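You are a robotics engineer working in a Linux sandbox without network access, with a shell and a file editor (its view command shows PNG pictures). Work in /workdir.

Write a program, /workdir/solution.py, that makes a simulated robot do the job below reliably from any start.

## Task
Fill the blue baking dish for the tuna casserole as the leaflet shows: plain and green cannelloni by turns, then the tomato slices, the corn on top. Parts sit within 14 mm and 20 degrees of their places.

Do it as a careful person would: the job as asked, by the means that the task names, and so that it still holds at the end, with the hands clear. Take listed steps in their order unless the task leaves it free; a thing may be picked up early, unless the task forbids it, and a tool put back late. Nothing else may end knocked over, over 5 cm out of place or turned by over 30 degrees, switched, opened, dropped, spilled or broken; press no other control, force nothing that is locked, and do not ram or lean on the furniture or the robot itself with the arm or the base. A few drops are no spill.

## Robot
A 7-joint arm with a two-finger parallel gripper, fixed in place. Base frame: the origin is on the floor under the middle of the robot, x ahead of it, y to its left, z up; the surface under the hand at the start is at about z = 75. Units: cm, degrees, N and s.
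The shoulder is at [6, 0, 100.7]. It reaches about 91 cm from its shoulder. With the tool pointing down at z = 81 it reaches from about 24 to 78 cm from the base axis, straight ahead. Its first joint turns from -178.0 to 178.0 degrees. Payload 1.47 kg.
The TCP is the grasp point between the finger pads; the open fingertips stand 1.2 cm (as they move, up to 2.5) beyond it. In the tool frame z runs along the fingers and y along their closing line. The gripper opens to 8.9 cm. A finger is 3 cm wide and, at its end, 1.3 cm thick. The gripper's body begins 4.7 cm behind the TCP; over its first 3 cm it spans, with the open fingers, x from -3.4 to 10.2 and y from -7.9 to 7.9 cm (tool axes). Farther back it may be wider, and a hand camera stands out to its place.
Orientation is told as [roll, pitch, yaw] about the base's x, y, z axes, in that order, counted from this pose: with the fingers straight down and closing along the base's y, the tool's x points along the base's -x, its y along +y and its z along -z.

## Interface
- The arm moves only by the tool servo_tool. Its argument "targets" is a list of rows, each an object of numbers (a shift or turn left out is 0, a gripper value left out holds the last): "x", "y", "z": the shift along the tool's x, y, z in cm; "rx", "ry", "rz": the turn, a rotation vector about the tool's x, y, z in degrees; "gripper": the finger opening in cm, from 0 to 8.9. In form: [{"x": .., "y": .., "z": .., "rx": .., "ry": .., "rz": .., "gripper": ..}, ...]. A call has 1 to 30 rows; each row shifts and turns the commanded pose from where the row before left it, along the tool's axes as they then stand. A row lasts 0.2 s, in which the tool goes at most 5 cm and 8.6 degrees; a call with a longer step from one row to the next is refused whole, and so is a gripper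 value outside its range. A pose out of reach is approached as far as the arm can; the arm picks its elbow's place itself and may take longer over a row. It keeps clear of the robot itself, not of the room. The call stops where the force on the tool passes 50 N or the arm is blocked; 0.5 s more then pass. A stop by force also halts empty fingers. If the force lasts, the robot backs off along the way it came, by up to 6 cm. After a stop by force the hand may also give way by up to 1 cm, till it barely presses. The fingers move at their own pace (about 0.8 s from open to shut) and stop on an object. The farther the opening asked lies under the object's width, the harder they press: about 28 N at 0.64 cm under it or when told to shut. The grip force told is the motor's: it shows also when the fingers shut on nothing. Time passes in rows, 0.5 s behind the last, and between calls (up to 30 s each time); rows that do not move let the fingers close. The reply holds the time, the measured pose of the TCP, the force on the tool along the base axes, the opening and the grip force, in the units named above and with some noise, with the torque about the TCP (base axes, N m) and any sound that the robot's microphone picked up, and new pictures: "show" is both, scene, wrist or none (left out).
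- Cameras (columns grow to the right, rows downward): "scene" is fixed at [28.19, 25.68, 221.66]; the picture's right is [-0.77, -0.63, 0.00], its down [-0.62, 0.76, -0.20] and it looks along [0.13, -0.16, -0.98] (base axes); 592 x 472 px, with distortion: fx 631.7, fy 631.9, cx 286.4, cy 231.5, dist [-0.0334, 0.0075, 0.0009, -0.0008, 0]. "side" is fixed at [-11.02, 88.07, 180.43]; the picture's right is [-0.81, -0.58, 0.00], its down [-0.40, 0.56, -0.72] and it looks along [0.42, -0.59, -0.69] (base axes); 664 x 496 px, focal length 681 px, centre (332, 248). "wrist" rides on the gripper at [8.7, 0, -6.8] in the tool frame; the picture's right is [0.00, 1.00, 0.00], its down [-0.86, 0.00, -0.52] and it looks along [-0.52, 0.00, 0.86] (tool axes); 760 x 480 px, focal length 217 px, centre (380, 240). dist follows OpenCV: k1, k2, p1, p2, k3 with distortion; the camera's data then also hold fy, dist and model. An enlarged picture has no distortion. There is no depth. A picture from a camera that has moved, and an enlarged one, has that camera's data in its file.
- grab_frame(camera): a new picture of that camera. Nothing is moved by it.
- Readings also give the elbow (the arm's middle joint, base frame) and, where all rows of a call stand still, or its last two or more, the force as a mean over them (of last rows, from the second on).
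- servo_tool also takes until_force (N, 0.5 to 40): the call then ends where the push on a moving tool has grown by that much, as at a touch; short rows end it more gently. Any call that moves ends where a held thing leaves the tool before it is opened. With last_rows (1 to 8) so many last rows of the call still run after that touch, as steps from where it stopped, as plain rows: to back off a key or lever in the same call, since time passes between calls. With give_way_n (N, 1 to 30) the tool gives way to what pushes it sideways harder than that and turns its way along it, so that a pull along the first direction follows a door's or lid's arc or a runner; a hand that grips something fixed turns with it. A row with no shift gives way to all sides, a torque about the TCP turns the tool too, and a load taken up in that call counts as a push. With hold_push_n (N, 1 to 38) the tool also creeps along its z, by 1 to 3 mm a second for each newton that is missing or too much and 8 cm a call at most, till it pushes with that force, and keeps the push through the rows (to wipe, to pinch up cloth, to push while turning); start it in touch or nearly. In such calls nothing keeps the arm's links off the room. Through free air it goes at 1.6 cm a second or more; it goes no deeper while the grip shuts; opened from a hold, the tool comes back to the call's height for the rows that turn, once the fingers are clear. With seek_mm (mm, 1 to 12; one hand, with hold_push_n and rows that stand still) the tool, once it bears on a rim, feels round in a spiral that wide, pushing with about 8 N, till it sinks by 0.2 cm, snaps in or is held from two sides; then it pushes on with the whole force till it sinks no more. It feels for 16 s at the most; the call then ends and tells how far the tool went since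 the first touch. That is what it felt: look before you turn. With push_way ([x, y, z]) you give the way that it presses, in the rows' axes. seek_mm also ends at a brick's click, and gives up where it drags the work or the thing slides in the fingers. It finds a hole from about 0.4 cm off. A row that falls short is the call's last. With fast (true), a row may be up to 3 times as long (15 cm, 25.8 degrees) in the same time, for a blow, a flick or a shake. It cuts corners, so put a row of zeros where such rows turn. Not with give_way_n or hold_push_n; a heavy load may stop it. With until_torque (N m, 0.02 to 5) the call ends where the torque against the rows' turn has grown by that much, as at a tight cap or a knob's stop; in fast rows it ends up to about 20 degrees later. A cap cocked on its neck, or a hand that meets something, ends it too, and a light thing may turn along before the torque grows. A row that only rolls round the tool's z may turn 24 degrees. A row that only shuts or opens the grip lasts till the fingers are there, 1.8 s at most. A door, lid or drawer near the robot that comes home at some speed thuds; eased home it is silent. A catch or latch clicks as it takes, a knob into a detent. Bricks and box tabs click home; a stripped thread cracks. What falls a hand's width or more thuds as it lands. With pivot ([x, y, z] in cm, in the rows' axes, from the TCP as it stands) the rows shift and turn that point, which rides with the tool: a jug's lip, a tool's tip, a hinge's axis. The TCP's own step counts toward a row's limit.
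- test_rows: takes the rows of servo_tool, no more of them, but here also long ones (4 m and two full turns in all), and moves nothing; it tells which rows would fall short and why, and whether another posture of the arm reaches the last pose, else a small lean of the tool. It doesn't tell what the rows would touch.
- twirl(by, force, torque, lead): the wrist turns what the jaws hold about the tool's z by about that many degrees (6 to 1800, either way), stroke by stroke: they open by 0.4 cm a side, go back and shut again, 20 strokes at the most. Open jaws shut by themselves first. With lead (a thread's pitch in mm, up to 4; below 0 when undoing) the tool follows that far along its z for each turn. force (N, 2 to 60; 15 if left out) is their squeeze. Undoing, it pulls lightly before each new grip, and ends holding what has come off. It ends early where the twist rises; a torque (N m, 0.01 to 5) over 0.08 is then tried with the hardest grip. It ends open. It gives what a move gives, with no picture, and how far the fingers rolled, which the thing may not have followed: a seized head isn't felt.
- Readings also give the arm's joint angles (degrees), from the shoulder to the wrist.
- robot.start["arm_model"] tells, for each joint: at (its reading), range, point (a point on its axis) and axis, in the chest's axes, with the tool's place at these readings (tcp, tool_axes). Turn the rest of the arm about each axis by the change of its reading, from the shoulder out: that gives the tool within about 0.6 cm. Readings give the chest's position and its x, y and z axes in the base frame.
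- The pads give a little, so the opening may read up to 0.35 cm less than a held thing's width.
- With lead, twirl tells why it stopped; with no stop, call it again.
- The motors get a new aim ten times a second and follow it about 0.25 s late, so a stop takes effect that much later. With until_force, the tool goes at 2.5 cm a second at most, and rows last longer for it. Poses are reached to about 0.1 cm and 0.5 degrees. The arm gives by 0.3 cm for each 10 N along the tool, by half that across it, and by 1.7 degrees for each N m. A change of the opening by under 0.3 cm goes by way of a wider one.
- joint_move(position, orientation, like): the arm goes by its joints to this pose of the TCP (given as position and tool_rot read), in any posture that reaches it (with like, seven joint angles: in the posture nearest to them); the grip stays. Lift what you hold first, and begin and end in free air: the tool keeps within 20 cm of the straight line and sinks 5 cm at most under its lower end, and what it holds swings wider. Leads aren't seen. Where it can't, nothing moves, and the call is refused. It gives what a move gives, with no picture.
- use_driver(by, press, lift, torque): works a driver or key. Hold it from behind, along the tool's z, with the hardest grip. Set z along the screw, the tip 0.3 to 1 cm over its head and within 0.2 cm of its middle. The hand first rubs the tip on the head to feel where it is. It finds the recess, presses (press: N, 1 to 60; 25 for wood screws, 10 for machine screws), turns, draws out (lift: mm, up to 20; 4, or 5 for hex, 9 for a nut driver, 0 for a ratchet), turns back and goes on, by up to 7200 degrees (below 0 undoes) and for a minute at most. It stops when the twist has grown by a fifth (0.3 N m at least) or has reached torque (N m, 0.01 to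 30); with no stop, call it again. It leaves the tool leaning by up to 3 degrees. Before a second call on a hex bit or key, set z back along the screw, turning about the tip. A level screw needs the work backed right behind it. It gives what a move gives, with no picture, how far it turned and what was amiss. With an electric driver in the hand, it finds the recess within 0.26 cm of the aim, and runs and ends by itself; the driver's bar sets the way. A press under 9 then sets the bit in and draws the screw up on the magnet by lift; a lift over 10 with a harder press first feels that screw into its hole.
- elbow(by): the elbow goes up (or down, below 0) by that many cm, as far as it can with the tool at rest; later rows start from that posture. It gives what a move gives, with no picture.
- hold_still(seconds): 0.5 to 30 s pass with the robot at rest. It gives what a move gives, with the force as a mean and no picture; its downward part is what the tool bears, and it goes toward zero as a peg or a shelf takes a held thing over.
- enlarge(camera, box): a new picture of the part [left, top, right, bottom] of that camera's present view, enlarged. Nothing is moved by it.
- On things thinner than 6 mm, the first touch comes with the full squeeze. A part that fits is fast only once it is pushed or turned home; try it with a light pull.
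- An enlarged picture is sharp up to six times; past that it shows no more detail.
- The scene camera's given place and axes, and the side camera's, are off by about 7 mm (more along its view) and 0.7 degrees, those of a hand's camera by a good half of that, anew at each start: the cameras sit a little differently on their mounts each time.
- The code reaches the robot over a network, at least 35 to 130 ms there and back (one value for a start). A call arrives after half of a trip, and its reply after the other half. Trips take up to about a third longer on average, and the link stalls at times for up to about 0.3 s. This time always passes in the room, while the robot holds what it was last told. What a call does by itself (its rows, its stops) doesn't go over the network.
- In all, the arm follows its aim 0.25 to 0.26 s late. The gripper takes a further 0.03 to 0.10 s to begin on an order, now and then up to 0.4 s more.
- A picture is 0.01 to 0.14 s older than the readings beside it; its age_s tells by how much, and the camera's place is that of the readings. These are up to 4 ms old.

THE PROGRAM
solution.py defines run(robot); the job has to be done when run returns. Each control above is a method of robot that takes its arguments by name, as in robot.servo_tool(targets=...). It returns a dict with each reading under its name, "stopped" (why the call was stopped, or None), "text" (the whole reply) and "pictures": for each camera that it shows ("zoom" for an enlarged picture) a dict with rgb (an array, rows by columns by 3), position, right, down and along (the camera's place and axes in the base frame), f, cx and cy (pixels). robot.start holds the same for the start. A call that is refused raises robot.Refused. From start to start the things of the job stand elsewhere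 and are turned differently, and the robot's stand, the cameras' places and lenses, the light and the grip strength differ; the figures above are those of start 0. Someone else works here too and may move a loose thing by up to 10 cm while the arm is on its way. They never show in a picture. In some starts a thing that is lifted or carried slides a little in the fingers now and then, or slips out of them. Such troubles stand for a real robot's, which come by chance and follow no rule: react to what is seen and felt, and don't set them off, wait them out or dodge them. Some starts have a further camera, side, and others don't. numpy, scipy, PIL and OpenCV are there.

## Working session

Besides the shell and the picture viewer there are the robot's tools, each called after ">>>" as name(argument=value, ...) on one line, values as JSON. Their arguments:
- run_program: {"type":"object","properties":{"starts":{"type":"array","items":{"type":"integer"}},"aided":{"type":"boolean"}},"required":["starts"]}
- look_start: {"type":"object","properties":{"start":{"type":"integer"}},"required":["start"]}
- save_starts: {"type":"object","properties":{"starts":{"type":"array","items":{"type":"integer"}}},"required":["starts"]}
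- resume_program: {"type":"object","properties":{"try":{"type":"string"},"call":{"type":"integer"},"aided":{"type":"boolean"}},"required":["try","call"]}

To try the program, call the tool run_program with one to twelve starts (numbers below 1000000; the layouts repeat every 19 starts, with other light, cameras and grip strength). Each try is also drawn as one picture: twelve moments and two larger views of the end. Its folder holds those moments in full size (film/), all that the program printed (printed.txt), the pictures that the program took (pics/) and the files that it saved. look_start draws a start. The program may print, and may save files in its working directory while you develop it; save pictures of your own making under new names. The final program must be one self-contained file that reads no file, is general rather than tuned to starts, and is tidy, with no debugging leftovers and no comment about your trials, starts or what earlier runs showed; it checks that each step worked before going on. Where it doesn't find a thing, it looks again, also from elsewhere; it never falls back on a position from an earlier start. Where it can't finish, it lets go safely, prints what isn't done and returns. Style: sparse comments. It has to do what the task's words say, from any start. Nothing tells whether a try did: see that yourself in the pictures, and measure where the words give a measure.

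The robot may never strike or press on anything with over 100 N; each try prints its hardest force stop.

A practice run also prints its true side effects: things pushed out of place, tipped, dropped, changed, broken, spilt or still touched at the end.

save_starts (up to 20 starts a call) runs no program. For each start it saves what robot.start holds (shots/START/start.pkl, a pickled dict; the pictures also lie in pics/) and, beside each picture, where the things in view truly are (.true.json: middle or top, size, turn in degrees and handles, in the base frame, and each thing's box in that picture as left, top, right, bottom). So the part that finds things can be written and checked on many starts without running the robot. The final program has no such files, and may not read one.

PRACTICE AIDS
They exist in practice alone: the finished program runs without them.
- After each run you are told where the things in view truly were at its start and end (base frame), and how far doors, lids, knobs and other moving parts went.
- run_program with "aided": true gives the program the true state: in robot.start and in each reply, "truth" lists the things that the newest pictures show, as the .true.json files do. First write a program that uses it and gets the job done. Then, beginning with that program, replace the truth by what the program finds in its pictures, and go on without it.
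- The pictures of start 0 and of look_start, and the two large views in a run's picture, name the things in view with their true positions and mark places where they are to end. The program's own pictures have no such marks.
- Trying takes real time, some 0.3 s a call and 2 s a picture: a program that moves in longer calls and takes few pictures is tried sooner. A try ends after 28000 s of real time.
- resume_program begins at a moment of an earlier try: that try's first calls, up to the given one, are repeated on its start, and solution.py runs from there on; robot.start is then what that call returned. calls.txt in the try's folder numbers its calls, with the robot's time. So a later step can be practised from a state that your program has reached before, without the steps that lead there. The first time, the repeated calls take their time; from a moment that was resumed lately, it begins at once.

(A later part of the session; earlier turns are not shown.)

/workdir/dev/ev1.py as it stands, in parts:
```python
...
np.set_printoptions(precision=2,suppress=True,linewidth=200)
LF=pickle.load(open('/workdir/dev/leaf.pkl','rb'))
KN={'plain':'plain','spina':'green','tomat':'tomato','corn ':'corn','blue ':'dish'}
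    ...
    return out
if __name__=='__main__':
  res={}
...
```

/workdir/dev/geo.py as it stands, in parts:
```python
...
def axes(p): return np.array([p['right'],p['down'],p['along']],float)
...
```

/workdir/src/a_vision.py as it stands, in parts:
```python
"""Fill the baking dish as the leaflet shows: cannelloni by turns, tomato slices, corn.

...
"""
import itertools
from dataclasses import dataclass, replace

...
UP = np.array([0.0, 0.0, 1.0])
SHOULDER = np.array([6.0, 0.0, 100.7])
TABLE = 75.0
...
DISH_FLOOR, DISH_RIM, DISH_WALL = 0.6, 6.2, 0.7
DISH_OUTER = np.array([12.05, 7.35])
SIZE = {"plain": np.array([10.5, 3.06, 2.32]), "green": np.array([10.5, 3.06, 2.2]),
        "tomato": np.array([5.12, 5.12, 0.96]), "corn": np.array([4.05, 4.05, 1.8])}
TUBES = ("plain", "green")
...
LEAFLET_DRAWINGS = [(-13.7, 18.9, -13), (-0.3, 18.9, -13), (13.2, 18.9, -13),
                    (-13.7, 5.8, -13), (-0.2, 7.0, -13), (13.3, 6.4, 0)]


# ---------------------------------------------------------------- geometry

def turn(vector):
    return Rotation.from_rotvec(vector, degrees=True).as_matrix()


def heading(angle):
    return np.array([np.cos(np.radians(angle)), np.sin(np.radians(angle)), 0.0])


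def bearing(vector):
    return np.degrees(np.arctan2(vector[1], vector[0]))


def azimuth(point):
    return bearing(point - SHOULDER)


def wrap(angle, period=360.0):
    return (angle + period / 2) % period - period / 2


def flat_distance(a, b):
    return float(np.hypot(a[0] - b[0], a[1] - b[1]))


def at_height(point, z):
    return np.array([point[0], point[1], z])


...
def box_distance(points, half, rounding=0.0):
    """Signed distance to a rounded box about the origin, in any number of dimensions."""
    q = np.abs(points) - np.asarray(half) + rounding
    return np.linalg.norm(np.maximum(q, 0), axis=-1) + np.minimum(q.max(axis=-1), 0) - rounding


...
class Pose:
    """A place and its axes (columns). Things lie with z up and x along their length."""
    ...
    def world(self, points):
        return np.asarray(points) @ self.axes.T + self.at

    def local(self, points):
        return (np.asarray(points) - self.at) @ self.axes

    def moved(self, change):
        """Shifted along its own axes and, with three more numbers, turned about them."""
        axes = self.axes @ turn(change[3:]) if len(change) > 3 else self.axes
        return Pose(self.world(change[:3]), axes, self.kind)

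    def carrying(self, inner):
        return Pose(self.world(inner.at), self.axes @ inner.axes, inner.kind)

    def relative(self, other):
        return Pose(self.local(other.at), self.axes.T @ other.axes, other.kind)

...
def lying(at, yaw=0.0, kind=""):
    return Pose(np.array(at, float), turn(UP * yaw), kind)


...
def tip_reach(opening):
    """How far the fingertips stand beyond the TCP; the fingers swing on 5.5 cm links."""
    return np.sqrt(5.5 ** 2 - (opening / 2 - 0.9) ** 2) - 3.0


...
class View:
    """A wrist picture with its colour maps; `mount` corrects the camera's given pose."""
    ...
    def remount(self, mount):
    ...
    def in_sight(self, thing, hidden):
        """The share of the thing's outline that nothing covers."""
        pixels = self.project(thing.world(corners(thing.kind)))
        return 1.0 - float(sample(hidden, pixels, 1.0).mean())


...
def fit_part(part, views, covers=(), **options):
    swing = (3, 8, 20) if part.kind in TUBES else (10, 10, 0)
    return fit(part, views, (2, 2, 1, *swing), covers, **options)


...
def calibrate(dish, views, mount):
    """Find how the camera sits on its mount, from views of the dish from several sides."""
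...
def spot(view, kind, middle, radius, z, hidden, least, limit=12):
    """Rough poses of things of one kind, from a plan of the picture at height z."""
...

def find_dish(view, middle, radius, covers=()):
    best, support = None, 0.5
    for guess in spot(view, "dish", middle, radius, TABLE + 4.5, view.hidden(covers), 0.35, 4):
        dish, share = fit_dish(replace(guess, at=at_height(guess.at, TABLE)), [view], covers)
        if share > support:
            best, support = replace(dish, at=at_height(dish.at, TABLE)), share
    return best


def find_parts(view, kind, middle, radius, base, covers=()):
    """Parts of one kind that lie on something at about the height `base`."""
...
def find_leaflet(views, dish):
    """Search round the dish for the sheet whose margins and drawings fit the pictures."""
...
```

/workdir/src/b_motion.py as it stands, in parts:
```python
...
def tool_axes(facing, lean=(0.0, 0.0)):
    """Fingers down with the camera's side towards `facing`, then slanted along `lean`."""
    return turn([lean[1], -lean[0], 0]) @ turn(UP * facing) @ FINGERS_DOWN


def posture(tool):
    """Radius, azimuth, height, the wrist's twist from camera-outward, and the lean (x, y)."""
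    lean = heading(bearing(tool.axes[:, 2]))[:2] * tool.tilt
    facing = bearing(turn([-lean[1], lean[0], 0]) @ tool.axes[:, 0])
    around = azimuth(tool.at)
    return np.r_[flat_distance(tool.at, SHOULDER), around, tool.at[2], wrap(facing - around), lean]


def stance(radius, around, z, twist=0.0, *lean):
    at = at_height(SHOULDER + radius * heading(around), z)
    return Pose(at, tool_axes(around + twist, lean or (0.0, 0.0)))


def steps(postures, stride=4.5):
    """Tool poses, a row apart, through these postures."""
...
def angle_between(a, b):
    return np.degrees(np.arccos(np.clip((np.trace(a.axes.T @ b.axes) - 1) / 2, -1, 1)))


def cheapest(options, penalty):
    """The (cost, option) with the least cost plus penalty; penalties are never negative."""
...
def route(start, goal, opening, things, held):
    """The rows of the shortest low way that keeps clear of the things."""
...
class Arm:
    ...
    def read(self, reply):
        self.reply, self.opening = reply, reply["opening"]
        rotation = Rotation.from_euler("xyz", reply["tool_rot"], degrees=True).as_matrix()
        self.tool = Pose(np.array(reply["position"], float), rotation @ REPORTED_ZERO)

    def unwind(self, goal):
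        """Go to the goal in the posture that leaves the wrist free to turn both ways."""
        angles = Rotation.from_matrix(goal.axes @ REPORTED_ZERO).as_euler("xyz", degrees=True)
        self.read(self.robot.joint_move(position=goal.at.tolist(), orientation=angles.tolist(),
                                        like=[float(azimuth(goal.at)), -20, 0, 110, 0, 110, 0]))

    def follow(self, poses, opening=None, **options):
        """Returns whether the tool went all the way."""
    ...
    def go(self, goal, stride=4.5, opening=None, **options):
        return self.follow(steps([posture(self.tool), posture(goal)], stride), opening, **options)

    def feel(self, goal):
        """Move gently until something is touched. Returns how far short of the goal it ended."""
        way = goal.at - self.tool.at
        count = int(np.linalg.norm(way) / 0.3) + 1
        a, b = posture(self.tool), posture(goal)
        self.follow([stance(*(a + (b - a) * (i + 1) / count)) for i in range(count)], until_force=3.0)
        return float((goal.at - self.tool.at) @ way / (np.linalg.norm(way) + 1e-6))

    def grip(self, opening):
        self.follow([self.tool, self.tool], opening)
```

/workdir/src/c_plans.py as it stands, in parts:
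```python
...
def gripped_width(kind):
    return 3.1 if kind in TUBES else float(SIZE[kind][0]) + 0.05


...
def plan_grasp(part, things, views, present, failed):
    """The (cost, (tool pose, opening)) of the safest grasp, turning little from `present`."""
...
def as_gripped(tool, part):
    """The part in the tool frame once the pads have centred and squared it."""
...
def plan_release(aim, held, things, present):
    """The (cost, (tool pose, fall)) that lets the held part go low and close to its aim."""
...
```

```bash
cd /workdir && python - <<'E'
p='src/a_vision.py'; s=open(p).read()
s=s.replace('import itertools\n','import functools\nimport itertools\n')
s=s.replace('''(13.3, 6.4, 0)]
''','''(13.3, 6.4, 0)]

FINGERS_DOWN = np.diag([1.0, -1.0, -1.0])
REPORTED_ZERO = np.diag([-1.0, 1.0, -1.0])
CARRY_HEIGHT = TABLE + DISH_RIM + 3.3
SURVEY_HEIGHT = 110.0
RELEASE_GAP = 0.5
''')
s=s.replace('''def find_dish(view, middle, radius, covers=()):
    best, support = None, 0.5
    for guess in spot(view, "dish", middle, radius, TABLE + 4.5, view.hidden(covers), 0.35, 4):
''','''def find_dish(view, middle, radius, covers=(), guesses=()):
    best, support = None, 0.55
    for guess in [*guesses, *spot(view, "dish", middle, radius, TABLE + 4.5, view.hidden(covers), 0.35, 4)]:
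''')
open(p,'w').write(s)
E
cat > src/d_job.py <<'E'


# ---------------------------------------------------------------- the job

class Setback(Exception):
    """A step didn't work and has to be tried afresh."""


def layers():
    """The leaflet's places in the dish's frame, whose x points right as seen from the front."""
    grid = [(x, y) for y in (2.8, -2.8) for x in (-7.0, 7.0, 0.0)]
    return {"cannelloni": [lying((3.5 * i - 8.75, 0, 1.8), 90, TUBES[i % 2]) for i in range(6)],
            "tomato slices": [lying((x, y, 3.5), 0, "tomato") for x, y in grid],
            "corn": [lying((x, y, 4.9), 0, "corn") for x, y in grid]}


def sits_at(part, place, tolerance):
    twist = abs(wrap(part.yaw - place.yaw, 180)) if part.kind in TUBES else 0.0
    return (part.kind == place.kind and flat_distance(part.at, place.at) < tolerance
            and abs(part.at[2] - place.at[2]) < 0.8 * tolerance
            and np.hypot(twist, part.tilt) < 14 * tolerance)


class Cook:
    def __init__(self, robot):
        self.arm = Arm(robot)
        self.mount, self.wood = np.zeros(6), None
        self.dish = self.leaflet = None
        self.parts = []
        self.wanted = list(SIZE)
        self.places = []
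        self.held = self.taken_from = None
        self.failed_grasps = []

    # Moving and looking

    def things(self, but=None):
        return [thing for thing in (self.dish, self.leaflet, *self.parts) if thing and thing is not but]

    def in_dish(self, part):
        return box_distance(self.dish.local(part.at)[:2], DISH_OUTER) < -0.3

    def check(self, arrived=True):
        if self.held and self.arm.opening < gripped_width(self.held.kind) - 1.0:
            lost, self.held = self.arm.tool.carrying(self.held), None
            if not self.in_dish(lost):
                self.parts.append(lying(at_height(lost.at, TABLE + 1.5), lost.yaw, lost.kind))
            raise Setback(f"the {lost.kind} part slipped out")
        if not arrived:
            raise Setback(self.arm.reply["stopped"])

    def travel(self, goal, opening=None, **options):
        widest = max(self.arm.opening, opening or 0.0)
        self.check(self.arm.follow(route(self.arm.tool, goal, widest, self.things(), self.held), opening))
        self.check(self.arm.go(goal, **options))
        if np.linalg.norm(self.arm.tool.at - goal.at) > 1.0 or angle_between(self.arm.tool, goal) > 4:
            raise Setback("the arm fell short")

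    def look(self, goal, opening=None):
        self.travel(goal, opening, show="wrist")
        view = View(self.arm.reply["pictures"]["wrist"], self.arm.tool, self.arm.opening, self.mount, self.wood)
        self.wood = view.wood
        return view

    def look_out(self, around, radius=47.0, lean=25.0):
        return self.look(stance(radius, around, SURVEY_HEIGHT, 0.0, *heading(around)[:2] * lean))

    def rise(self, height):
        """Draw back along the fingers till the TCP is at this height."""
        tool = self.arm.tool
        if tool.at[2] < height:
            back = min(10.0, (height - tool.at[2]) / abs(tool.axes[2, 2]))
            self.check(self.arm.go(tool.moved(UP * -back), stride=2.5))

    # Finding things

    def get_ready(self):
        tool = self.arm.tool
        self.arm.follow([Pose(tool.at + UP * rise, tool.axes)
                         for rise in np.arange(1.0, SURVEY_HEIGHT + 4 - tool.at[2], 2.0)] or [tool])
        self.arm.unwind(stance(45.0, 20.0, SURVEY_HEIGHT + 3, 0.0, *heading(20.0)[:2] * 25))
        self.dish = self.search_dish(20.0)
        views = [self.look_out(azimuth(self.dish.at) + side) for side in (35, 0, -35)]
        self.leaflet = find_leaflet(views, self.dish)[0]
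        self.calibrate_camera()
        for view in views:
            view.remount(self.mount)
        self.leaflet = find_leaflet(views, self.dish)[0]
        if self.dish.axes[:, 0] @ self.leaflet.axes[:, 0] < 0:
            self.dish = lying(self.dish.at, self.dish.yaw + 180, "dish")
        for view in views:
            self.take_stock(view, self.dish.at, 65.0, forget=False)

    def search_dish(self, around):
        for side, radius in ((0, 47), (40, 47), (-40, 47), (0, 36), (70, 42), (-70, 42)):
            dish = find_dish(self.look_out(around + side, radius), SHOULDER, 85.0, self.load())
            if dish:
                return dish
        raise Setback("the dish can't be found")

    def calibrate_camera(self):
        for _ in range(4):
            around, views = azimuth(self.dish.at), []
            for twist, z in ((-75, 92.0), (0, 97.0), (75, 92.0)):
                at = at_height(self.dish.at - 3 * heading(around + twist), z)
                views.append(self.look(Pose(at, tool_axes(around + twist))))
            dish = find_dish(views[1], self.dish.at, 28.0)
            if dish:
                mount, dish, share = calibrate(dish, views, self.mount)
                if share > 0.82:
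                    self.mount, self.dish = mount, dish
                    return
            self.dish = self.search_dish(around)
        raise Setback("the camera can't be set up on the dish")

    def load(self):
        return [self.arm.tool.carrying(self.held)] if self.held else []

    def track_dish(self, view):
        """Find the dish anew; its contents go with it. Returns how far it has moved."""
        old = self.dish
        dish = find_dish(view, old.at, 28.0, [self.leaflet, *self.load()], [old])
        found_nearby = dish is not None
        dish = dish or self.search_dish(azimuth(old.at))
        dish = lying(dish.at, old.yaw + wrap(dish.yaw - old.yaw, 180), "dish")
        self.parts = [dish.carrying(old.relative(part)) if self.in_dish(part) else part for part in self.parts]
        self.dish = dish
        return flat_distance(dish.at, old.at) + abs(wrap(dish.yaw - old.yaw)) / 6 if found_nearby else np.inf

    def covers(self, inside):
        return [replace(self.dish, kind="rim")] if inside else [self.dish, self.leaflet]

    def take_stock(self, view, middle, radius, inside=False, forget=True):
        """Bring the list of parts up to date, in the dish or outside it; returns those seen."""
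        kinds = {place.kind for place in self.places} if inside else self.wanted
        covers, found = self.covers(inside), []
        for kind in sorted(kinds):
            base = self.places[0].at[2] - SIZE[kind][2] / 2 if inside else 0.5
            found += [part for part in find_parts(view, kind, middle, radius, TABLE + base, covers)
                      if self.in_dish(part) == inside and flat_distance(part.at, SHOULDER) < 92]
        hidden = view.hidden(covers)

        def outdated(old):
            if any(part.kind == old.kind and flat_distance(part.at, old.at) < 2.5 for part in found):
                return True
            return (forget and old.kind in kinds and self.in_dish(old) == inside
                    and flat_distance(old.at, middle) < radius - 5 and view.in_sight(old, hidden) > 0.85)

        self.parts = [part for part in self.parts if not outdated(part)] + found
        return found

    def layer(self):
        kinds = {place.kind for place in self.places}
        return [part for part in self.parts if part.kind in kinds and self.in_dish(part)]

    def look_into_dish(self, along=0.0, height=89.5):
        for _ in range(4):
            options = []
            for facing in (self.dish.yaw + 90, self.dish.yaw - 90):
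                at = at_height(self.dish.world((along, 0, 0)) - 4.5 * heading(facing), height)
                tool = Pose(at, tool_axes(facing))
                twist = posture(tool)[3]
                options.append((2 * abs(twist) + abs(twist - posture(self.arm.tool)[3]), tool))
            view = self.look(min(options, key=lambda option: option[0])[1])
            if self.track_dish(view) < 2.5:
                return view
        raise Setback("the dish doesn't stay in sight")

    def inspect(self):
        """See what lies in the present layer, from several sides where something is missing."""
        count = len(self.layer())
        for along, height in ((0.0, 89.5), (6.0, 92.0), (-6.0, 92.0)):
            view = self.look_into_dish(along, height)
            self.take_stock(view, self.dish.at, 17.0, inside=True, forget=along == 0)
            if len(self.layer()) >= count:
                return

    def choose(self, kind):
        """The loose part of this kind that is easiest to take; looks round if none is known."""
        around = azimuth(self.dish.at)
        lookouts = [(0, 47, 25), (-35, 47, 25), (35, 47, 25), (-25, 33, 0), (25, 33, 0),
                    (-25, 62, 20), (25, 62, 20), (-60, 45, 10), (60, 45, 10), None]
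        for lookout in lookouts:
            loose = [part for part in self.parts if part.kind == kind and not self.in_dish(part)]
            cost, part = cheapest(
                [(0.05 * flat_distance(part.at, self.dish.at), part) for part in loose],
                lambda part: plan_grasp(part, self.things(part), [], self.arm.tool, self.failed_grasps)[0])
            if part:
                return part
            if lookout:
                self.take_stock(self.look_out(around + lookout[0], *lookout[1:]), self.dish.at, 65.0)
        raise Setback(f"no {kind} part is found within reach")

    # Picking and placing

    def sight(self, part, view):
        """The part, or its nearest like, as this close view shows it."""
        inside = self.in_dish(part)
        seen = [other for other in self.take_stock(view, part.at, 17.0, inside) if other.kind == part.kind]
        nearest = min(seen, key=lambda other: flat_distance(other.at, part.at), default=None)
        if nearest and flat_distance(nearest.at, part.at) < 2.5:
            return nearest
        self.parts = self.parts_but(part)
        fitted, share = fit_part(part, [view], self.covers(inside))
        if share > 0.6:
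            self.parts.append(fitted)
            return fitted
        if nearest and not inside:
            return nearest
        raise Setback(f"the {part.kind} part isn't where it was")

    def parts_but(self, part):
        return [other for other in self.parts if other is not part]

    def approach(self, part):
        """Close in on the part till two views agree on it. Returns it and the grasp."""
        views = []
        for _ in range(6):
            grasp = plan_grasp(part, self.things(part), views, self.arm.tool, self.failed_grasps)[1]
            if grasp is None:
                raise Setback(f"there's no room to grasp the {part.kind} part")
            tool, opening = grasp
            if len(views) == 2:
                return part, tool, opening
            self.failed_grasps.append(tool)
            view = self.look(tool.moved(UP * (-4.5 if views else -10.0)), opening)
            self.failed_grasps.pop()
            seen = self.sight(part, view)
            views = [*views, view] if flat_distance(seen.at, part.at) < 1.2 else [view]
            part = seen
            if len(views) == 2:
                both, share = fit_part(part, views, self.covers(self.in_dish(part)))
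                if share > 0.5:
                    part.at, part.axes = both.at, both.axes
        raise Setback(f"the {part.kind} part doesn't keep still")

    def pick(self, part):
        part, tool, opening = self.approach(part)
        width = gripped_width(part.kind)
        self.failed_grasps.append(tool)
        self.travel(tool.moved(UP * -3.5), opening)
        # The fingertips swing forward as they close. For thin parts the table is felt for first.
        swing = tip_reach(width) - tip_reach(opening)
        beyond = 0.0 if part.kind in TUBES else swing + 0.65
        short = self.arm.feel(tool.moved(UP * beyond))
        if short > (0.6 if part.kind in TUBES else 1.0):
            raise Setback(f"a finger is held up beside the {part.kind} part")
        if beyond or self.arm.reply["stopped"]:
            back = max(swing + 0.15, beyond - short - 0.15 if part.tilt >= 4 else 0.0)
            self.arm.go(self.arm.tool.moved(UP * -back))
        self.arm.grip(width - 1.5)
        if not width - 0.9 < self.arm.opening < width + 0.5:
            self.arm.grip(opening)
            raise Setback(f"the fingers missed the {part.kind} part")
        self.parts = self.parts_but(part)
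        self.held, self.taken_from = as_gripped(self.arm.tool, part), self.arm.tool
        self.rise(CARRY_HEIGHT + 2.0)
        self.failed_grasps.pop()

    def aim_for(self, place):
        """Where to let go: drawn a little off the walls, and corn towards its tomato slice."""
        aim = self.dish.carrying(replace(place, at=place.at * (0.965, 1.03, 1)))
        for part in self.parts:
            if place.kind == "corn" and part.kind == "tomato" and flat_distance(part.at, aim.at) < 1.5:
                aim = self.dish.carrying(place)
                aim.at = at_height((aim.at + part.at) / 2, aim.at[2])
        return aim

    def hover(self, place):
        """Carry the part over its place and see how it hangs. Returns the aim and the release."""
        looked = False
        for _ in range(6):
            aim = self.aim_for(place)
            release = plan_release(aim, self.held, self.things(), self.arm.tool)[1]
            if release is None:
                raise Setback("the place is out of reach")
            tool, fall = release
            above = Pose(tool.at + UP * (CARRY_HEIGHT - aim.at[2] - fall), tool.axes)
            if looked and flat_distance(above.at, self.arm.tool.at) < 2.0 and angle_between(above, self.arm.tool) < 25:
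                self.travel(above)
                return aim, tool, fall
            view = self.look(above)
            held, share = fit_held(self.load()[0], view)
            if share > 0.4:
                self.held = view.tool.relative(held)
            looked = self.track_dish(view) < 2.5
        raise Setback("the hand can't be lined up with the place")

    def put(self, place, insist):
        aim, tool, fall = self.hover(place)
        beyond = 0.0 if fall else 0.5
        short = self.arm.feel(Pose(tool.at - UP * beyond, tool.axes)) - beyond
        self.check()
        if short > (1.6 if insist else 0.7):
            self.lift_off()
            raise Setback("something is in the way in the dish")
        self.let_go()
        self.parts.append(aim)
        self.lift_off()

    def let_go(self):
        self.held = None
        self.arm.grip(self.arm.opening + RELEASE_GAP)

    def lift_off(self):
        tool = self.arm.tool
        self.check(self.arm.go(Pose(at_height(tool.at, CARRY_HEIGHT + 2.5), tool.axes), stride=2.0))

    def put_back(self):
        self.travel(self.taken_from.moved(UP * -8.0))
        self.arm.feel(self.taken_from.moved(UP * 0.3))
        self.check()
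        self.parts += self.load()
        self.let_go()
        self.rise(CARRY_HEIGHT + 2.0)

    def fill(self, places):
        """Lay one layer. Returns the places that are left unfilled."""
        self.places, self.failed_grasps = places, []
        unfilled, corrections, blocks = list(places), [0] * len(places), 0
        for _ in range(4 * len(places) + 6):
            try:
                self.rise(CARRY_HEIGHT)
                if not self.held:
                    self.inspect()
                    strays, unfilled = self.layer(), []
                    for place, count in zip(places, corrections):
                        target, tolerance = self.dish.carrying(place), min(1.0 + 0.15 * count, 1.3)
                        right = [part for part in strays if sits_at(part, target, tolerance)]
                        if right:
                            strays.remove(right[0])
                        else:
                            unfilled.append(place)
                    if not unfilled:
                        break
                    strays = [part for part in strays if any(place.kind == part.kind for place in unfilled)]
                    if strays:
                        part = max(strays, key=lambda stray: stray.at[2])
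                        place = min((place for place in unfilled if place.kind == part.kind),
                                    key=lambda place: flat_distance(self.dish.world(place.at), part.at))
                        corrections[places.index(place)] += 1
                    else:
                        place = unfilled[0]
                        part = self.choose(place.kind)
                    blocks = 0
                    self.pick(part)
                blocks += 1
                if blocks > 3:
                    self.put_back()
                else:
                    self.put(place, insist=blocks == 3)
            except Setback as setback:
                print(f"Trying again: {setback}.")
        self.wanted = [kind for kind in self.wanted if all(place.kind != kind for place in places)]
        return unfilled

    def withdraw(self):
        if self.held:
            self.put_back()
        self.rise(CARRY_HEIGHT + 2.0)
        self.travel(stance(36.0, azimuth(self.arm.tool.at), 103.0))


def run(robot):
    cook, left = Cook(robot), layers()
    try:
        cook.get_ready()
        for name, places in layers().items():
            left[name] = cook.fill(places)
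            if left[name]:
                break
    except (Setback, robot.Refused) as trouble:
        print(f"Giving up: {trouble}.")
    try:
        cook.withdraw()
    except (Setback, robot.Refused) as trouble:
        print(f"The hand couldn't withdraw fully: {trouble}.")
    missing = [f"{name} ({len(places)} places)" for name, places in left.items() if places]
    print("Not done: " + ", ".join(missing) + "." if missing else "The dish is filled.")
E
cat > src/z_dev.py <<'E'


# ======== development tail (not part of the final program)
import pickle, time, traceback, builtins
np.set_printoptions(precision=2, suppress=True, linewidth=200)
_KN = {'plain': 'plain', 'spina': 'green', 'tomat': 'tomato', 'corn ': 'corn', 'blue ': 'dish'}
_LOG, _LOOKS, _ST = [], [], dict(cook=None, calls=0)
def _log(*a):
    c = _ST['cook']; t = c.arm.reply['clock'] if c else 0
    _LOG.append('%5.0f #%d ' % (t, _ST['calls']) + ' '.join(str(x) for x in a))
def print(*a):
    _log('>>', *a); builtins.print(*a)
def _truth(cook, part):
    T = [t for t in cook.arm.reply.get('truth') or [] if _KN.get(t['name'][:5]) == part.kind]
    if not T: return None
    t = min(T, key=lambda t: flat_distance(t['centre'], part.at))
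    return t if flat_distance(t['centre'], part.at) < 4 else None
def _err(cook, part):
    t = _truth(cook, part)
    if t is None: return 'n/a'
    c = np.array(t['centre'], float)
    if part.kind == 'dish': c[2] = TABLE
    yaw = wrap(part.yaw - t['yaw'] - (90 if part.kind in TUBES else 0), 180) if part.kind in ('dish', *TUBES) else 0
    return '%s yaw %.0f tilt %.0f/%s' % ((part.at - c) @ cook.arm.tool.axes, yaw, part.tilt, t['tilt'])
def _wrap(cls, name, after):
    f = getattr(cls, name)
    def g(self, *a, **k):
        r = f(self, *a, **k); after(self, r, *a, **k); return r
    setattr(cls, name, g)
def _init(self, r, *a): _ST['cook'] = self
_wrap(Cook, '__init__', _init)
def _read(self, r, reply):
    _ST['calls'] += 1
    s = reply.get('stopped')
    if s and 'has grown' not in s and 'grew' not in s: _log('STOP', s[:150], self.tool.at, reply['ft_force'], self.opening)
    if 'sound' in reply and reply['sound']: _log('SOUND', reply['sound'])
_wrap(Arm, 'read', _read)
def _look(self, v, *a, **k):
    _LOOKS.append(dict(call=_ST['calls'] - 1, p=v.tool.at, R=v.tool.axes, opening=v.opening, mount=self.mount, truth=self.arm.reply.get('truth'),
        things=[(t.kind, t.at, t.axes) for t in self.things()], held=self.held and (self.held.kind, self.held.at, self.held.axes), wood=self.wood))
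_wrap(Cook, 'look', _look)
_wrap(Cook, 'get_ready', lambda s, r: _log('READY mount', s.mount, 'dish', s.dish.at[:2], '%.0f' % s.dish.yaw, 'leaflet', s.leaflet.at[:2], '%.0f' % s.leaflet.yaw, {k: sum(p.kind == k for p in s.parts) for k in SIZE}))
_wrap(Cook, 'approach', lambda s, r, p: _log('PICK', r[0].kind, r[0].at, 'tilt %.0f' % r[0].tilt, 'err', _err(s, r[0]), 'post', posture(r[1])[[0, 3, 4, 5]].round(), r[2], 'J', np.round(s.arm.reply['joint angles']).astype(int)))
_wrap(Arm, 'feel', lambda s, r, g: _log('  feel short %.2f' % r, 'off', g.local(s.tool.at)[:2], 'F', s.reply['ft_force'], 'touch' if s.reply['stopped'] else ''))
_wrap(Arm, 'grip', lambda s, r, o: _log('  grip %.2f -> %.2f' % (o, s.opening), s.reply['grasp_force'], 'F', s.reply['ft_force']))
def _hover(s, r, place):
    aim, tool, fall = r; q = s.dish.relative(tool.carrying(s.held))
    _log('PUT', place.at[:2], 'at', q.at, 'tilt %.0f fall %.1f' % (q.tilt, fall), 'held', s.held.at, 'post', posture(tool)[[0, 3, 4, 5]].round())
_wrap(Cook, 'hover', _hover)
def _track(s, r, v):
    if r > 0.5: _log('  dish moved %.1f' % r)
    if s.held: _log('  over: dish', _err(s, s.dish), '| held', _err(s, s.load()[0]))
_wrap(Cook, 'track_dish', _track)
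def _inspect(s, r):
    out = []
    for p in s.layer():
        pl = min((pl for pl in s.places if pl.kind == p.kind), key=lambda pl: flat_distance(s.dish.world(pl.at), p.at))
        t = _truth(s, p); d = [t for t in s.arm.reply.get('truth') or [] if t['name'][:4] == 'blue']
        tr = ''
        if t and d:
            D = lying(at_height(d[0]['centre'], TABLE), s.dish.yaw + wrap(d[0]['yaw'] - s.dish.yaw, 180)); tr = '(%.1f)' % np.linalg.norm(D.local(t['centre']) - pl.at)
        e = s.dish.local(p.at) - pl.at
        out.append((pl.at[1], pl.at[0], '%s%.1f,%.1f,%.1f/%.0f%s' % (p.kind[0], *e, p.tilt, tr)))
    _log('SEE', *[o[2] for o in sorted(out)])
_wrap(Cook, 'inspect', _inspect)
_fit_held = fit_held
def fit_held(part, view):
    r = _fit_held(part, view); d = part.relative(r[0])
    _log('  held change', d.at, '%.0f' % angle_between(part, r[0]), 'share %.2f' % r[1]); return r
_run = run
def run(robot):
    t0 = time.process_time()
    try: _run(robot)
    except Exception: _log(traceback.format_exc()); builtins.print(traceback.format_exc()[-600:])
    _log('END cpu %.0f' % (time.process_time() - t0))
    open('log.txt', 'w').write('\n'.join(_LOG) + '\n'); pickle.dump(_LOOKS, open('looks.pkl', 'wb'))
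E
cat > build.sh <<'E'
#!/bin/bash
cd /workdir; cat src/a_vision.py src/b_motion.py src/c_plans.py src/d_job.py > dev/sol.py
if [ "$1" = final ]; then cp dev/sol.py solution.py; else cat dev/sol.py src/z_dev.py > solution.py; fi
python -c "import ast;ast.parse(open('solution.py').read())" && wc -l solution.py
E
chmod +x build.sh; ./build.sh; cd dev; cat > t1.py <<'E'
from sol import *
import json,glob,pickle,time
np.set_printoptions(precision=2,suppress=True,linewidth=200)
LF=pickle.load(open('/workdir/dev/leaf.pkl','rb'))
KN={'plain':'plain','spina':'green','tomat':'tomato','corn ':'corn','blue ':'dish'}
def scene(s):
    T=[]
    for f in glob.glob(f'/workdir/shots/{s}/**/*.true.json',recursive=True):
        t=json.load(open(f)); T+=t if isinstance(t,list) else t['things']
    U={tuple(t['centre']):t for t in T}; parts=[]
    for t in U.values():
        k=KN[t['name'][:5]]; p=lying(t['centre'],t['yaw']+(90 if k in TUBES else 0),k)
        if k=='dish': p.at[2]=75; dish=p
        else: parts.append(p)
    P=LF[s]; return dish,lying(at_height((P[2]+P[3])/2,75.2),bearing(P[2]-P[3]),'leaflet'),parts
if __name__=='__main__':
  for s in range(19):
    dish,lf,parts=scene(s); out=[]; t0=time.time(); pres=stance(45,azimuth(dish.at),89)
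    for p in parts:
        c,g=plan_grasp(p,[dish,lf]+[q for q in parts if q is not p],[],pres,[])
        if g is None: out.append('%s r%.0f NONE'%(p.kind,flat_distance(p.at,SHOULDER))); continue
        held=as_gripped(g[0],p); pl={'plain':0,'green':5}.get(p.kind); L=layers()
        place=L['cannelloni'][pl] if pl is not None else L['tomato slices' if p.kind=='tomato' else 'corn'][0]
        aim=dish.carrying(replace(place,at=place.at*(.965,1.03,1)))
        c2,r=plan_release(aim,held,[dish,lf],g[0])
        up=g[0].moved(UP*-9); above=Pose(r[0].at+UP*(CARRY_HEIGHT-aim.at[2]-r[1]),r[0].axes)
        rows=route(up,above,4,[dish,lf]+[q for q in parts if q is not p],held); n=len(steps([posture(up),posture(above)]))
        if c>1 or c2>1.3 or len(rows)!=n: out.append('%s r%.0f c%.1f tw%.0f l%.0f | c%.1f tw%.0f l%.0f f%.1f rows %d/%d z%.0f'%(p.kind,flat_distance(p.at,SHOULDER),c,posture(g[0])[3],g[0].tilt,c2,posture(r[0])[3],r[0].tilt,r[1],len(rows),n,max(x.at[2] for x in rows)))
    print(s,'%.1fs'%(time.time()-t0),*out,sep='\n   ')
E
python t1.py 2>&1 | head -90
```

```text
1282 solution.py
0
   2.3s
   plain r54 c0.2 tw-48 l0 | c1.8 tw-9 l7 f0.0 rows 8/8 z88
   green r64 c0.2 tw57 l0 | c1.8 tw11 l7 f0.0 rows 14/14 z88
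   plain r51 c0.2 tw-38 l0 | c1.7 tw-9 l7 f0.0 rows 6/6 z88
   green r66 c1.0 tw108 l0 | c1.9 tw11 l7 f0.0 rows 19/19 z88
   plain r41 c0.3 tw-43 l0 | c1.8 tw-9 l7 f0.0 rows 5/5 z88
   green r52 c0.2 tw-32 l0 | c1.8 tw11 l7 f0.0 rows 7/7 z88
   corn r65 c0.3 tw-33 l0 | c0.0 tw-37 l0 f0.0 rows 11/10 z87
1
   2.3s
   plain r63 c0.1 tw29 l0 | c1.8 tw-29 l7 f0.0 rows 14/14 z87
   green r73 c0.4 tw19 l10 | c1.8 tw-14 l12 f0.0 rows 12/12 z88
   plain r62 c0.3 tw-48 l0 | c1.7 tw-29 l7 f0.0 rows 6/6 z88
   green r72 c0.6 tw-39 l10 | c1.7 tw-14 l12 f0.0 rows 10/10 z88
   plain r49 c0.5 tw86 l0 | c1.9 tw-29 l7 f0.0 rows 20/20 z87
   green r68 c0.3 tw-37 l0 | c1.7 tw-13 l7 f0.0 rows 8/8 z88
2
   3.8s
   plain r35 c0.2 tw56 l0 | c1.8 tw10 l7 f0.0 rows 14/14 z88
   green r53 c0.4 tw-77 l0 | c1.9 tw29 l7 f0.0 rows 11/11 z88
   plain r32 c1.1 tw-21 l0 | c1.8 tw10 l7 f0.0 rows 6/6 z88
   green r45 c0.3 tw-15 l0 | c1.8 tw29 l7 f0.0 rows 9/9 z88
   plain r27 c0.1 tw13 l0 | c1.7 tw10 l7 f0.0 rows 4/4 z87
   green r43 c0.2 tw-9 l0 | c1.8 tw29 l7 f0.0 rows 7/7 z88
   corn r86 c1.4 tw6 l45 | c0.9 tw11 l45 f0.0 rows 17/12 z90
   corn r70 c3.3 tw84 l50 | c1.1 tw42 l50 f0.0 rows 11/9 z89
   corn r79 c1.5 tw41 l38 | c0.8 tw41 l38 f0.0 rows 11/10 z87
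3
   2.8s
   plain r51 c0.5 tw-85 l0 | c2.2 tw80 l7 f0.0 rows 18/18 z88
   green r62 c0.2 tw-50 l0 | c2.2 tw83 l7 f0.0 rows 14/14 z88
   plain r39 c0.9 tw-41 l0 | c2.1 tw77 l7 f0.0 rows 12/12 z88
   green r50 c0.3 tw-31 l0 | c2.1 tw83 l7 f0.0 rows 12/12 z88
   plain r36 c0.4 tw-53 l0 | c2.1 tw80 l7 f0.0 rows 15/15 z88
   green r41 c0.6 tw-20 l7 | c1.7 tw83 l7 f0.0 rows 12/12 z87
4
   2.1s
   plain r46 c0.4 tw-73 l0 | c1.8 tw-2 l7 f0.0 rows 8/8 z88
   green r57 c0.3 tw-37 l0 | c1.8 tw16 l7 f0.0 rows 12/12 z87
   plain r43 c0.1 tw-30 l0 | c1.7 tw-2 l7 f0.0 rows 5/5 z88
   green r57 c0.2 tw-53 l0 | c1.8 tw16 l7 f0.0 rows 10/10 z88
   plain r35 c0.2 tw-26 l0 | c1.7 tw-2 l7 f0.0 rows 4/4 z87
   green r53 c0.4 tw-53 l0 | c1.8 tw16 l7 f0.0 rows 7/7 z88
5
   2.0s
   plain r40 c0.0 tw15 l0 | c1.7 tw12 l7 f0.0 rows 8/8 z87
   green r48 c0.3 tw-18 l0 | c1.8 tw31 l7 f0.0 rows 10/10 z88
   plain r25 c0.3 tw67 l0 | c1.8 tw12 l7 f0.0 rows 15/15 z87
   green r47 c0.2 tw-8 l0 | c1.8 tw31 l7 f0.0 rows 8/8 z88
   plain r32 c0.1 tw-3 l0 | c1.7 tw12 l7 f0.0 rows 4/4 z88
   green r46 c0.2 tw-3 l0 | c1.8 tw31 l7 f0.0 rows 7/7 z88
6
   2.1s
   plain r61 c0.1 tw-23 l0 | c1.7 tw-19 l7 f0.0 rows 9/9 z88
   green r68 c0.3 tw-43 l0 | c1.8 tw-1 l7 f0.0 rows 12/12 z88
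   plain r53 c0.1 tw-42 l0 | c1.7 tw-19 l7 f0.0 rows 6/6 z88
   green r67 c0.2 tw-36 l0 | c1.8 tw-1 l7 f0.0 rows 10/10 z88
   plain r48 c0.1 tw-28 l0 | c1.7 tw-19 l7 f0.0 rows 4/4 z88
   green r62 c0.2 tw-35 l0 | c1.8 tw-1 l7 f0.0 rows 8/8 z88
7
   2.7s
   plain r55 c0.1 tw-17 l0 | c2.1 tw82 l7 f0.0 rows 11/11 z88
   green r64 c0.1 tw38 l0 | c1.9 tw78 l7 f0.0 rows 11/11 z88
   plain r47 c0.1 tw-43 l0 | c2.2 tw82 l7 f0.0 rows 13/13 z88
   green r59 c0.1 tw-32 l0 | c2.1 tw78 l7 f0.0 rows 13/13 z88
   plain r36 c0.6 tw-43 l0 | c2.2 tw82 l7 f0.0 rows 15/15 z87
   green r56 c0.5 tw72 l0 | c1.9 tw78 l7 f0.0 rows 7/7 z87
8
   4.2s
   plain r47 c0.4 tw73 l0 | c1.8 tw-3 l7 f0.0 rows 18/18 z88
   green r53 c0.4 tw73 l0 | c1.8 tw18 l7 f0.0 rows 16/16 z88
   plain r38 c0.2 tw-34 l0 | c1.8 tw-3 l7 f0.0 rows 6/6 z88
   green r50 c1.2 tw-22 l0 | c1.8 tw16 l7 f0.0 rows 9/9 z88
   plain r28 c0.1 tw43 l0 | c1.8 tw-3 l7 f0.0 rows 10/10 z88
   green r39 c3.3 tw-12 l0 | c1.8 tw18 l7 f0.0 rows 6/6 z87
   corn r71 c1.4 tw-101 l10 | c0.3 tw-47 l10 f0.0 rows 15/12 z87
   corn r77 c0.6 tw1 l20 | c0.4 tw-2 l20 f0.0 rows 13/12 z87
9
   4.3s
   plain r50 c0.3 tw-69 l0 | c1.8 tw-14 l7 f0.0 rows 8/8 z88
   green r79 c2.7 tw73 l19 | c1.1 tw4 l19 f0.0 rows 17/17 z87
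   plain r48 c1.1 tw-35 l0 | c1.7 tw-13 l7 f0.0 rows 6/6 z88
   green r59 c0.3 tw-28 l0 | c1.8 tw5 l7 f0.0 rows 9/9 z88
   plain r40 c1.2 tw-40 l0 | c1.7 tw-14 l7 f0.0 rows 6/6 z88
   green r56 c0.3 tw-25 l0 | c1.8 tw5 l7 f0.0 rows 7/7 z88
10
   9.2s
   plain r64 c1.6 tw44 l19 | c2.9 tw-20 l2 f0.0 rows 14/14 z87
   green r70 c3.2 tw52 l35 | c4.3 tw-14 l30 f0.4 rows 20/18 z89
```

>>> run_program(starts=[14], aided=true)

```text
start 14: the program ran to its end; ended at 395 s after 203 calls; force stops 0; side effects: none; picture: runs/008_start14/film.png
truly, at the start (base frame, cm): blue baking dish middle [48.3, -5.0, 78.1], turned -85.0 degrees; plain cannelloni middle [37.8, 27.2, 77.2], turned -88.0 degrees; spinach cannelloni middle [43.1, 34.5, 76.2], turned 96.0 degrees; plain cannelloni middle [37.8, 21.0, 77.2], turned -89.0 degrees; spinach cannelloni middle [51.6, 21.0, 77.2], turned -88.0 degrees; plain cannelloni middle [34.2, 11.2, 77.2], turned 166.0 degrees; spinach cannelloni middle [51.6, 14.8, 77.2], turned -90.0 degrees; tomato slice middle [31.2, -9.3, 75.5], turned -96.0 degrees; corn wheel middle [66.0, -27.2, 75.9], turned -11.0 degrees; tomato slice middle [40.7, -26.6, 76.3], turned 124.0 degrees; corn wheel middle [53.7, -25.7, 76.7], turned 39.0 degrees; tomato slice middle [33.4, -34.4, 76.3], turned 144.0 degrees; corn wheel middle [48.4, -34.4, 76.7], turned 91.0 degrees; tomato slice middle [40.7, -34.4, 76.3], turned 137.0 degrees; corn wheel middle [32.8, -27.0, 76.7], turned -79.0 degrees; tomato slice middle [29.6, -44.4, 76.3], turned 180.0 degrees
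truly, at the end (base frame, cm): blue baking dish middle [48.3, -5.0, 78.1], turned -85.0 degrees; plain cannelloni middle [49.2, -10.5, 77.1], turned -85.0 degrees; spinach cannelloni middle [49.0, -13.5, 77.1], turned 95.0 degrees; plain cannelloni middle [48.1, -3.9, 76.8], turned -85.0 degrees; spinach cannelloni middle [48.5, -7.5, 76.8], turned -85.0 degrees; plain cannelloni middle [47.5, 2.8, 76.8], turned 96.0 degrees; spinach cannelloni middle [47.7, -0.9, 76.8], turned -85.0 degrees; tomato slice middle [31.2, -9.3, 75.5], turned -96.0 degrees; corn wheel middle [66.0, -27.2, 75.9], turned -11.0 degrees; tomato slice middle [40.7, -26.6, 76.3], turned 124.0 degrees; corn wheel middle [53.7, -25.7, 76.7], turned 39.0 degrees; tomato slice middle [33.4, -34.4, 76.3], turned 144.0 degrees; corn wheel middle [48.4, -34.4, 76.7], turned 91.0 degrees; tomato slice middle [40.7, -34.4, 76.3], turned 137.0 degrees; corn wheel middle [32.8, -27.0, 76.7], turned -79.0 degrees; tomato slice middle [29.6, -44.4, 76.3], turned 180.0 degrees
Trying again: the green part slipped out.
Trying again: a finger is held up beside the green part.
Trying again: there's no room to grasp the plain part.
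Trying again: there's no room to grasp the plain part.
Trying again: something is in the way in the dish.
Trying again: something is in the way in the dish.
Trying again: there's no room to grasp the plain part.
Trying again: there's no room to grasp the plain part.
Trying again: there's no room to grasp the plain part.
Trying again: there's no room to grasp the plain part.
Trying again: there's no room to grasp the plain part.
Trying again: there's no room to grasp the plain part.
Trying again: there's no room to grasp the plain part.
Trying again: there's no room to grasp the plain part.
Trying again: there's no room to grasp the plain part.
Trying again: there's no room to grasp the plain part.
Trying again: there's no room to grasp the plain part.
Trying again: there's no room to grasp the plain part.
Trying again: there's no room to grasp the plain part.
Trying again: there's no room to grasp the plain part.
Trying again: there's no room to grasp the plain part.
Trying again: there's no room to grasp the plain part.
Trying again: there's no room to grasp the plain part.
Trying again: there's no room to grasp the plain part.
Not done: cannelloni (2 places), tomato slices (6 places), corn (6 places).
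```

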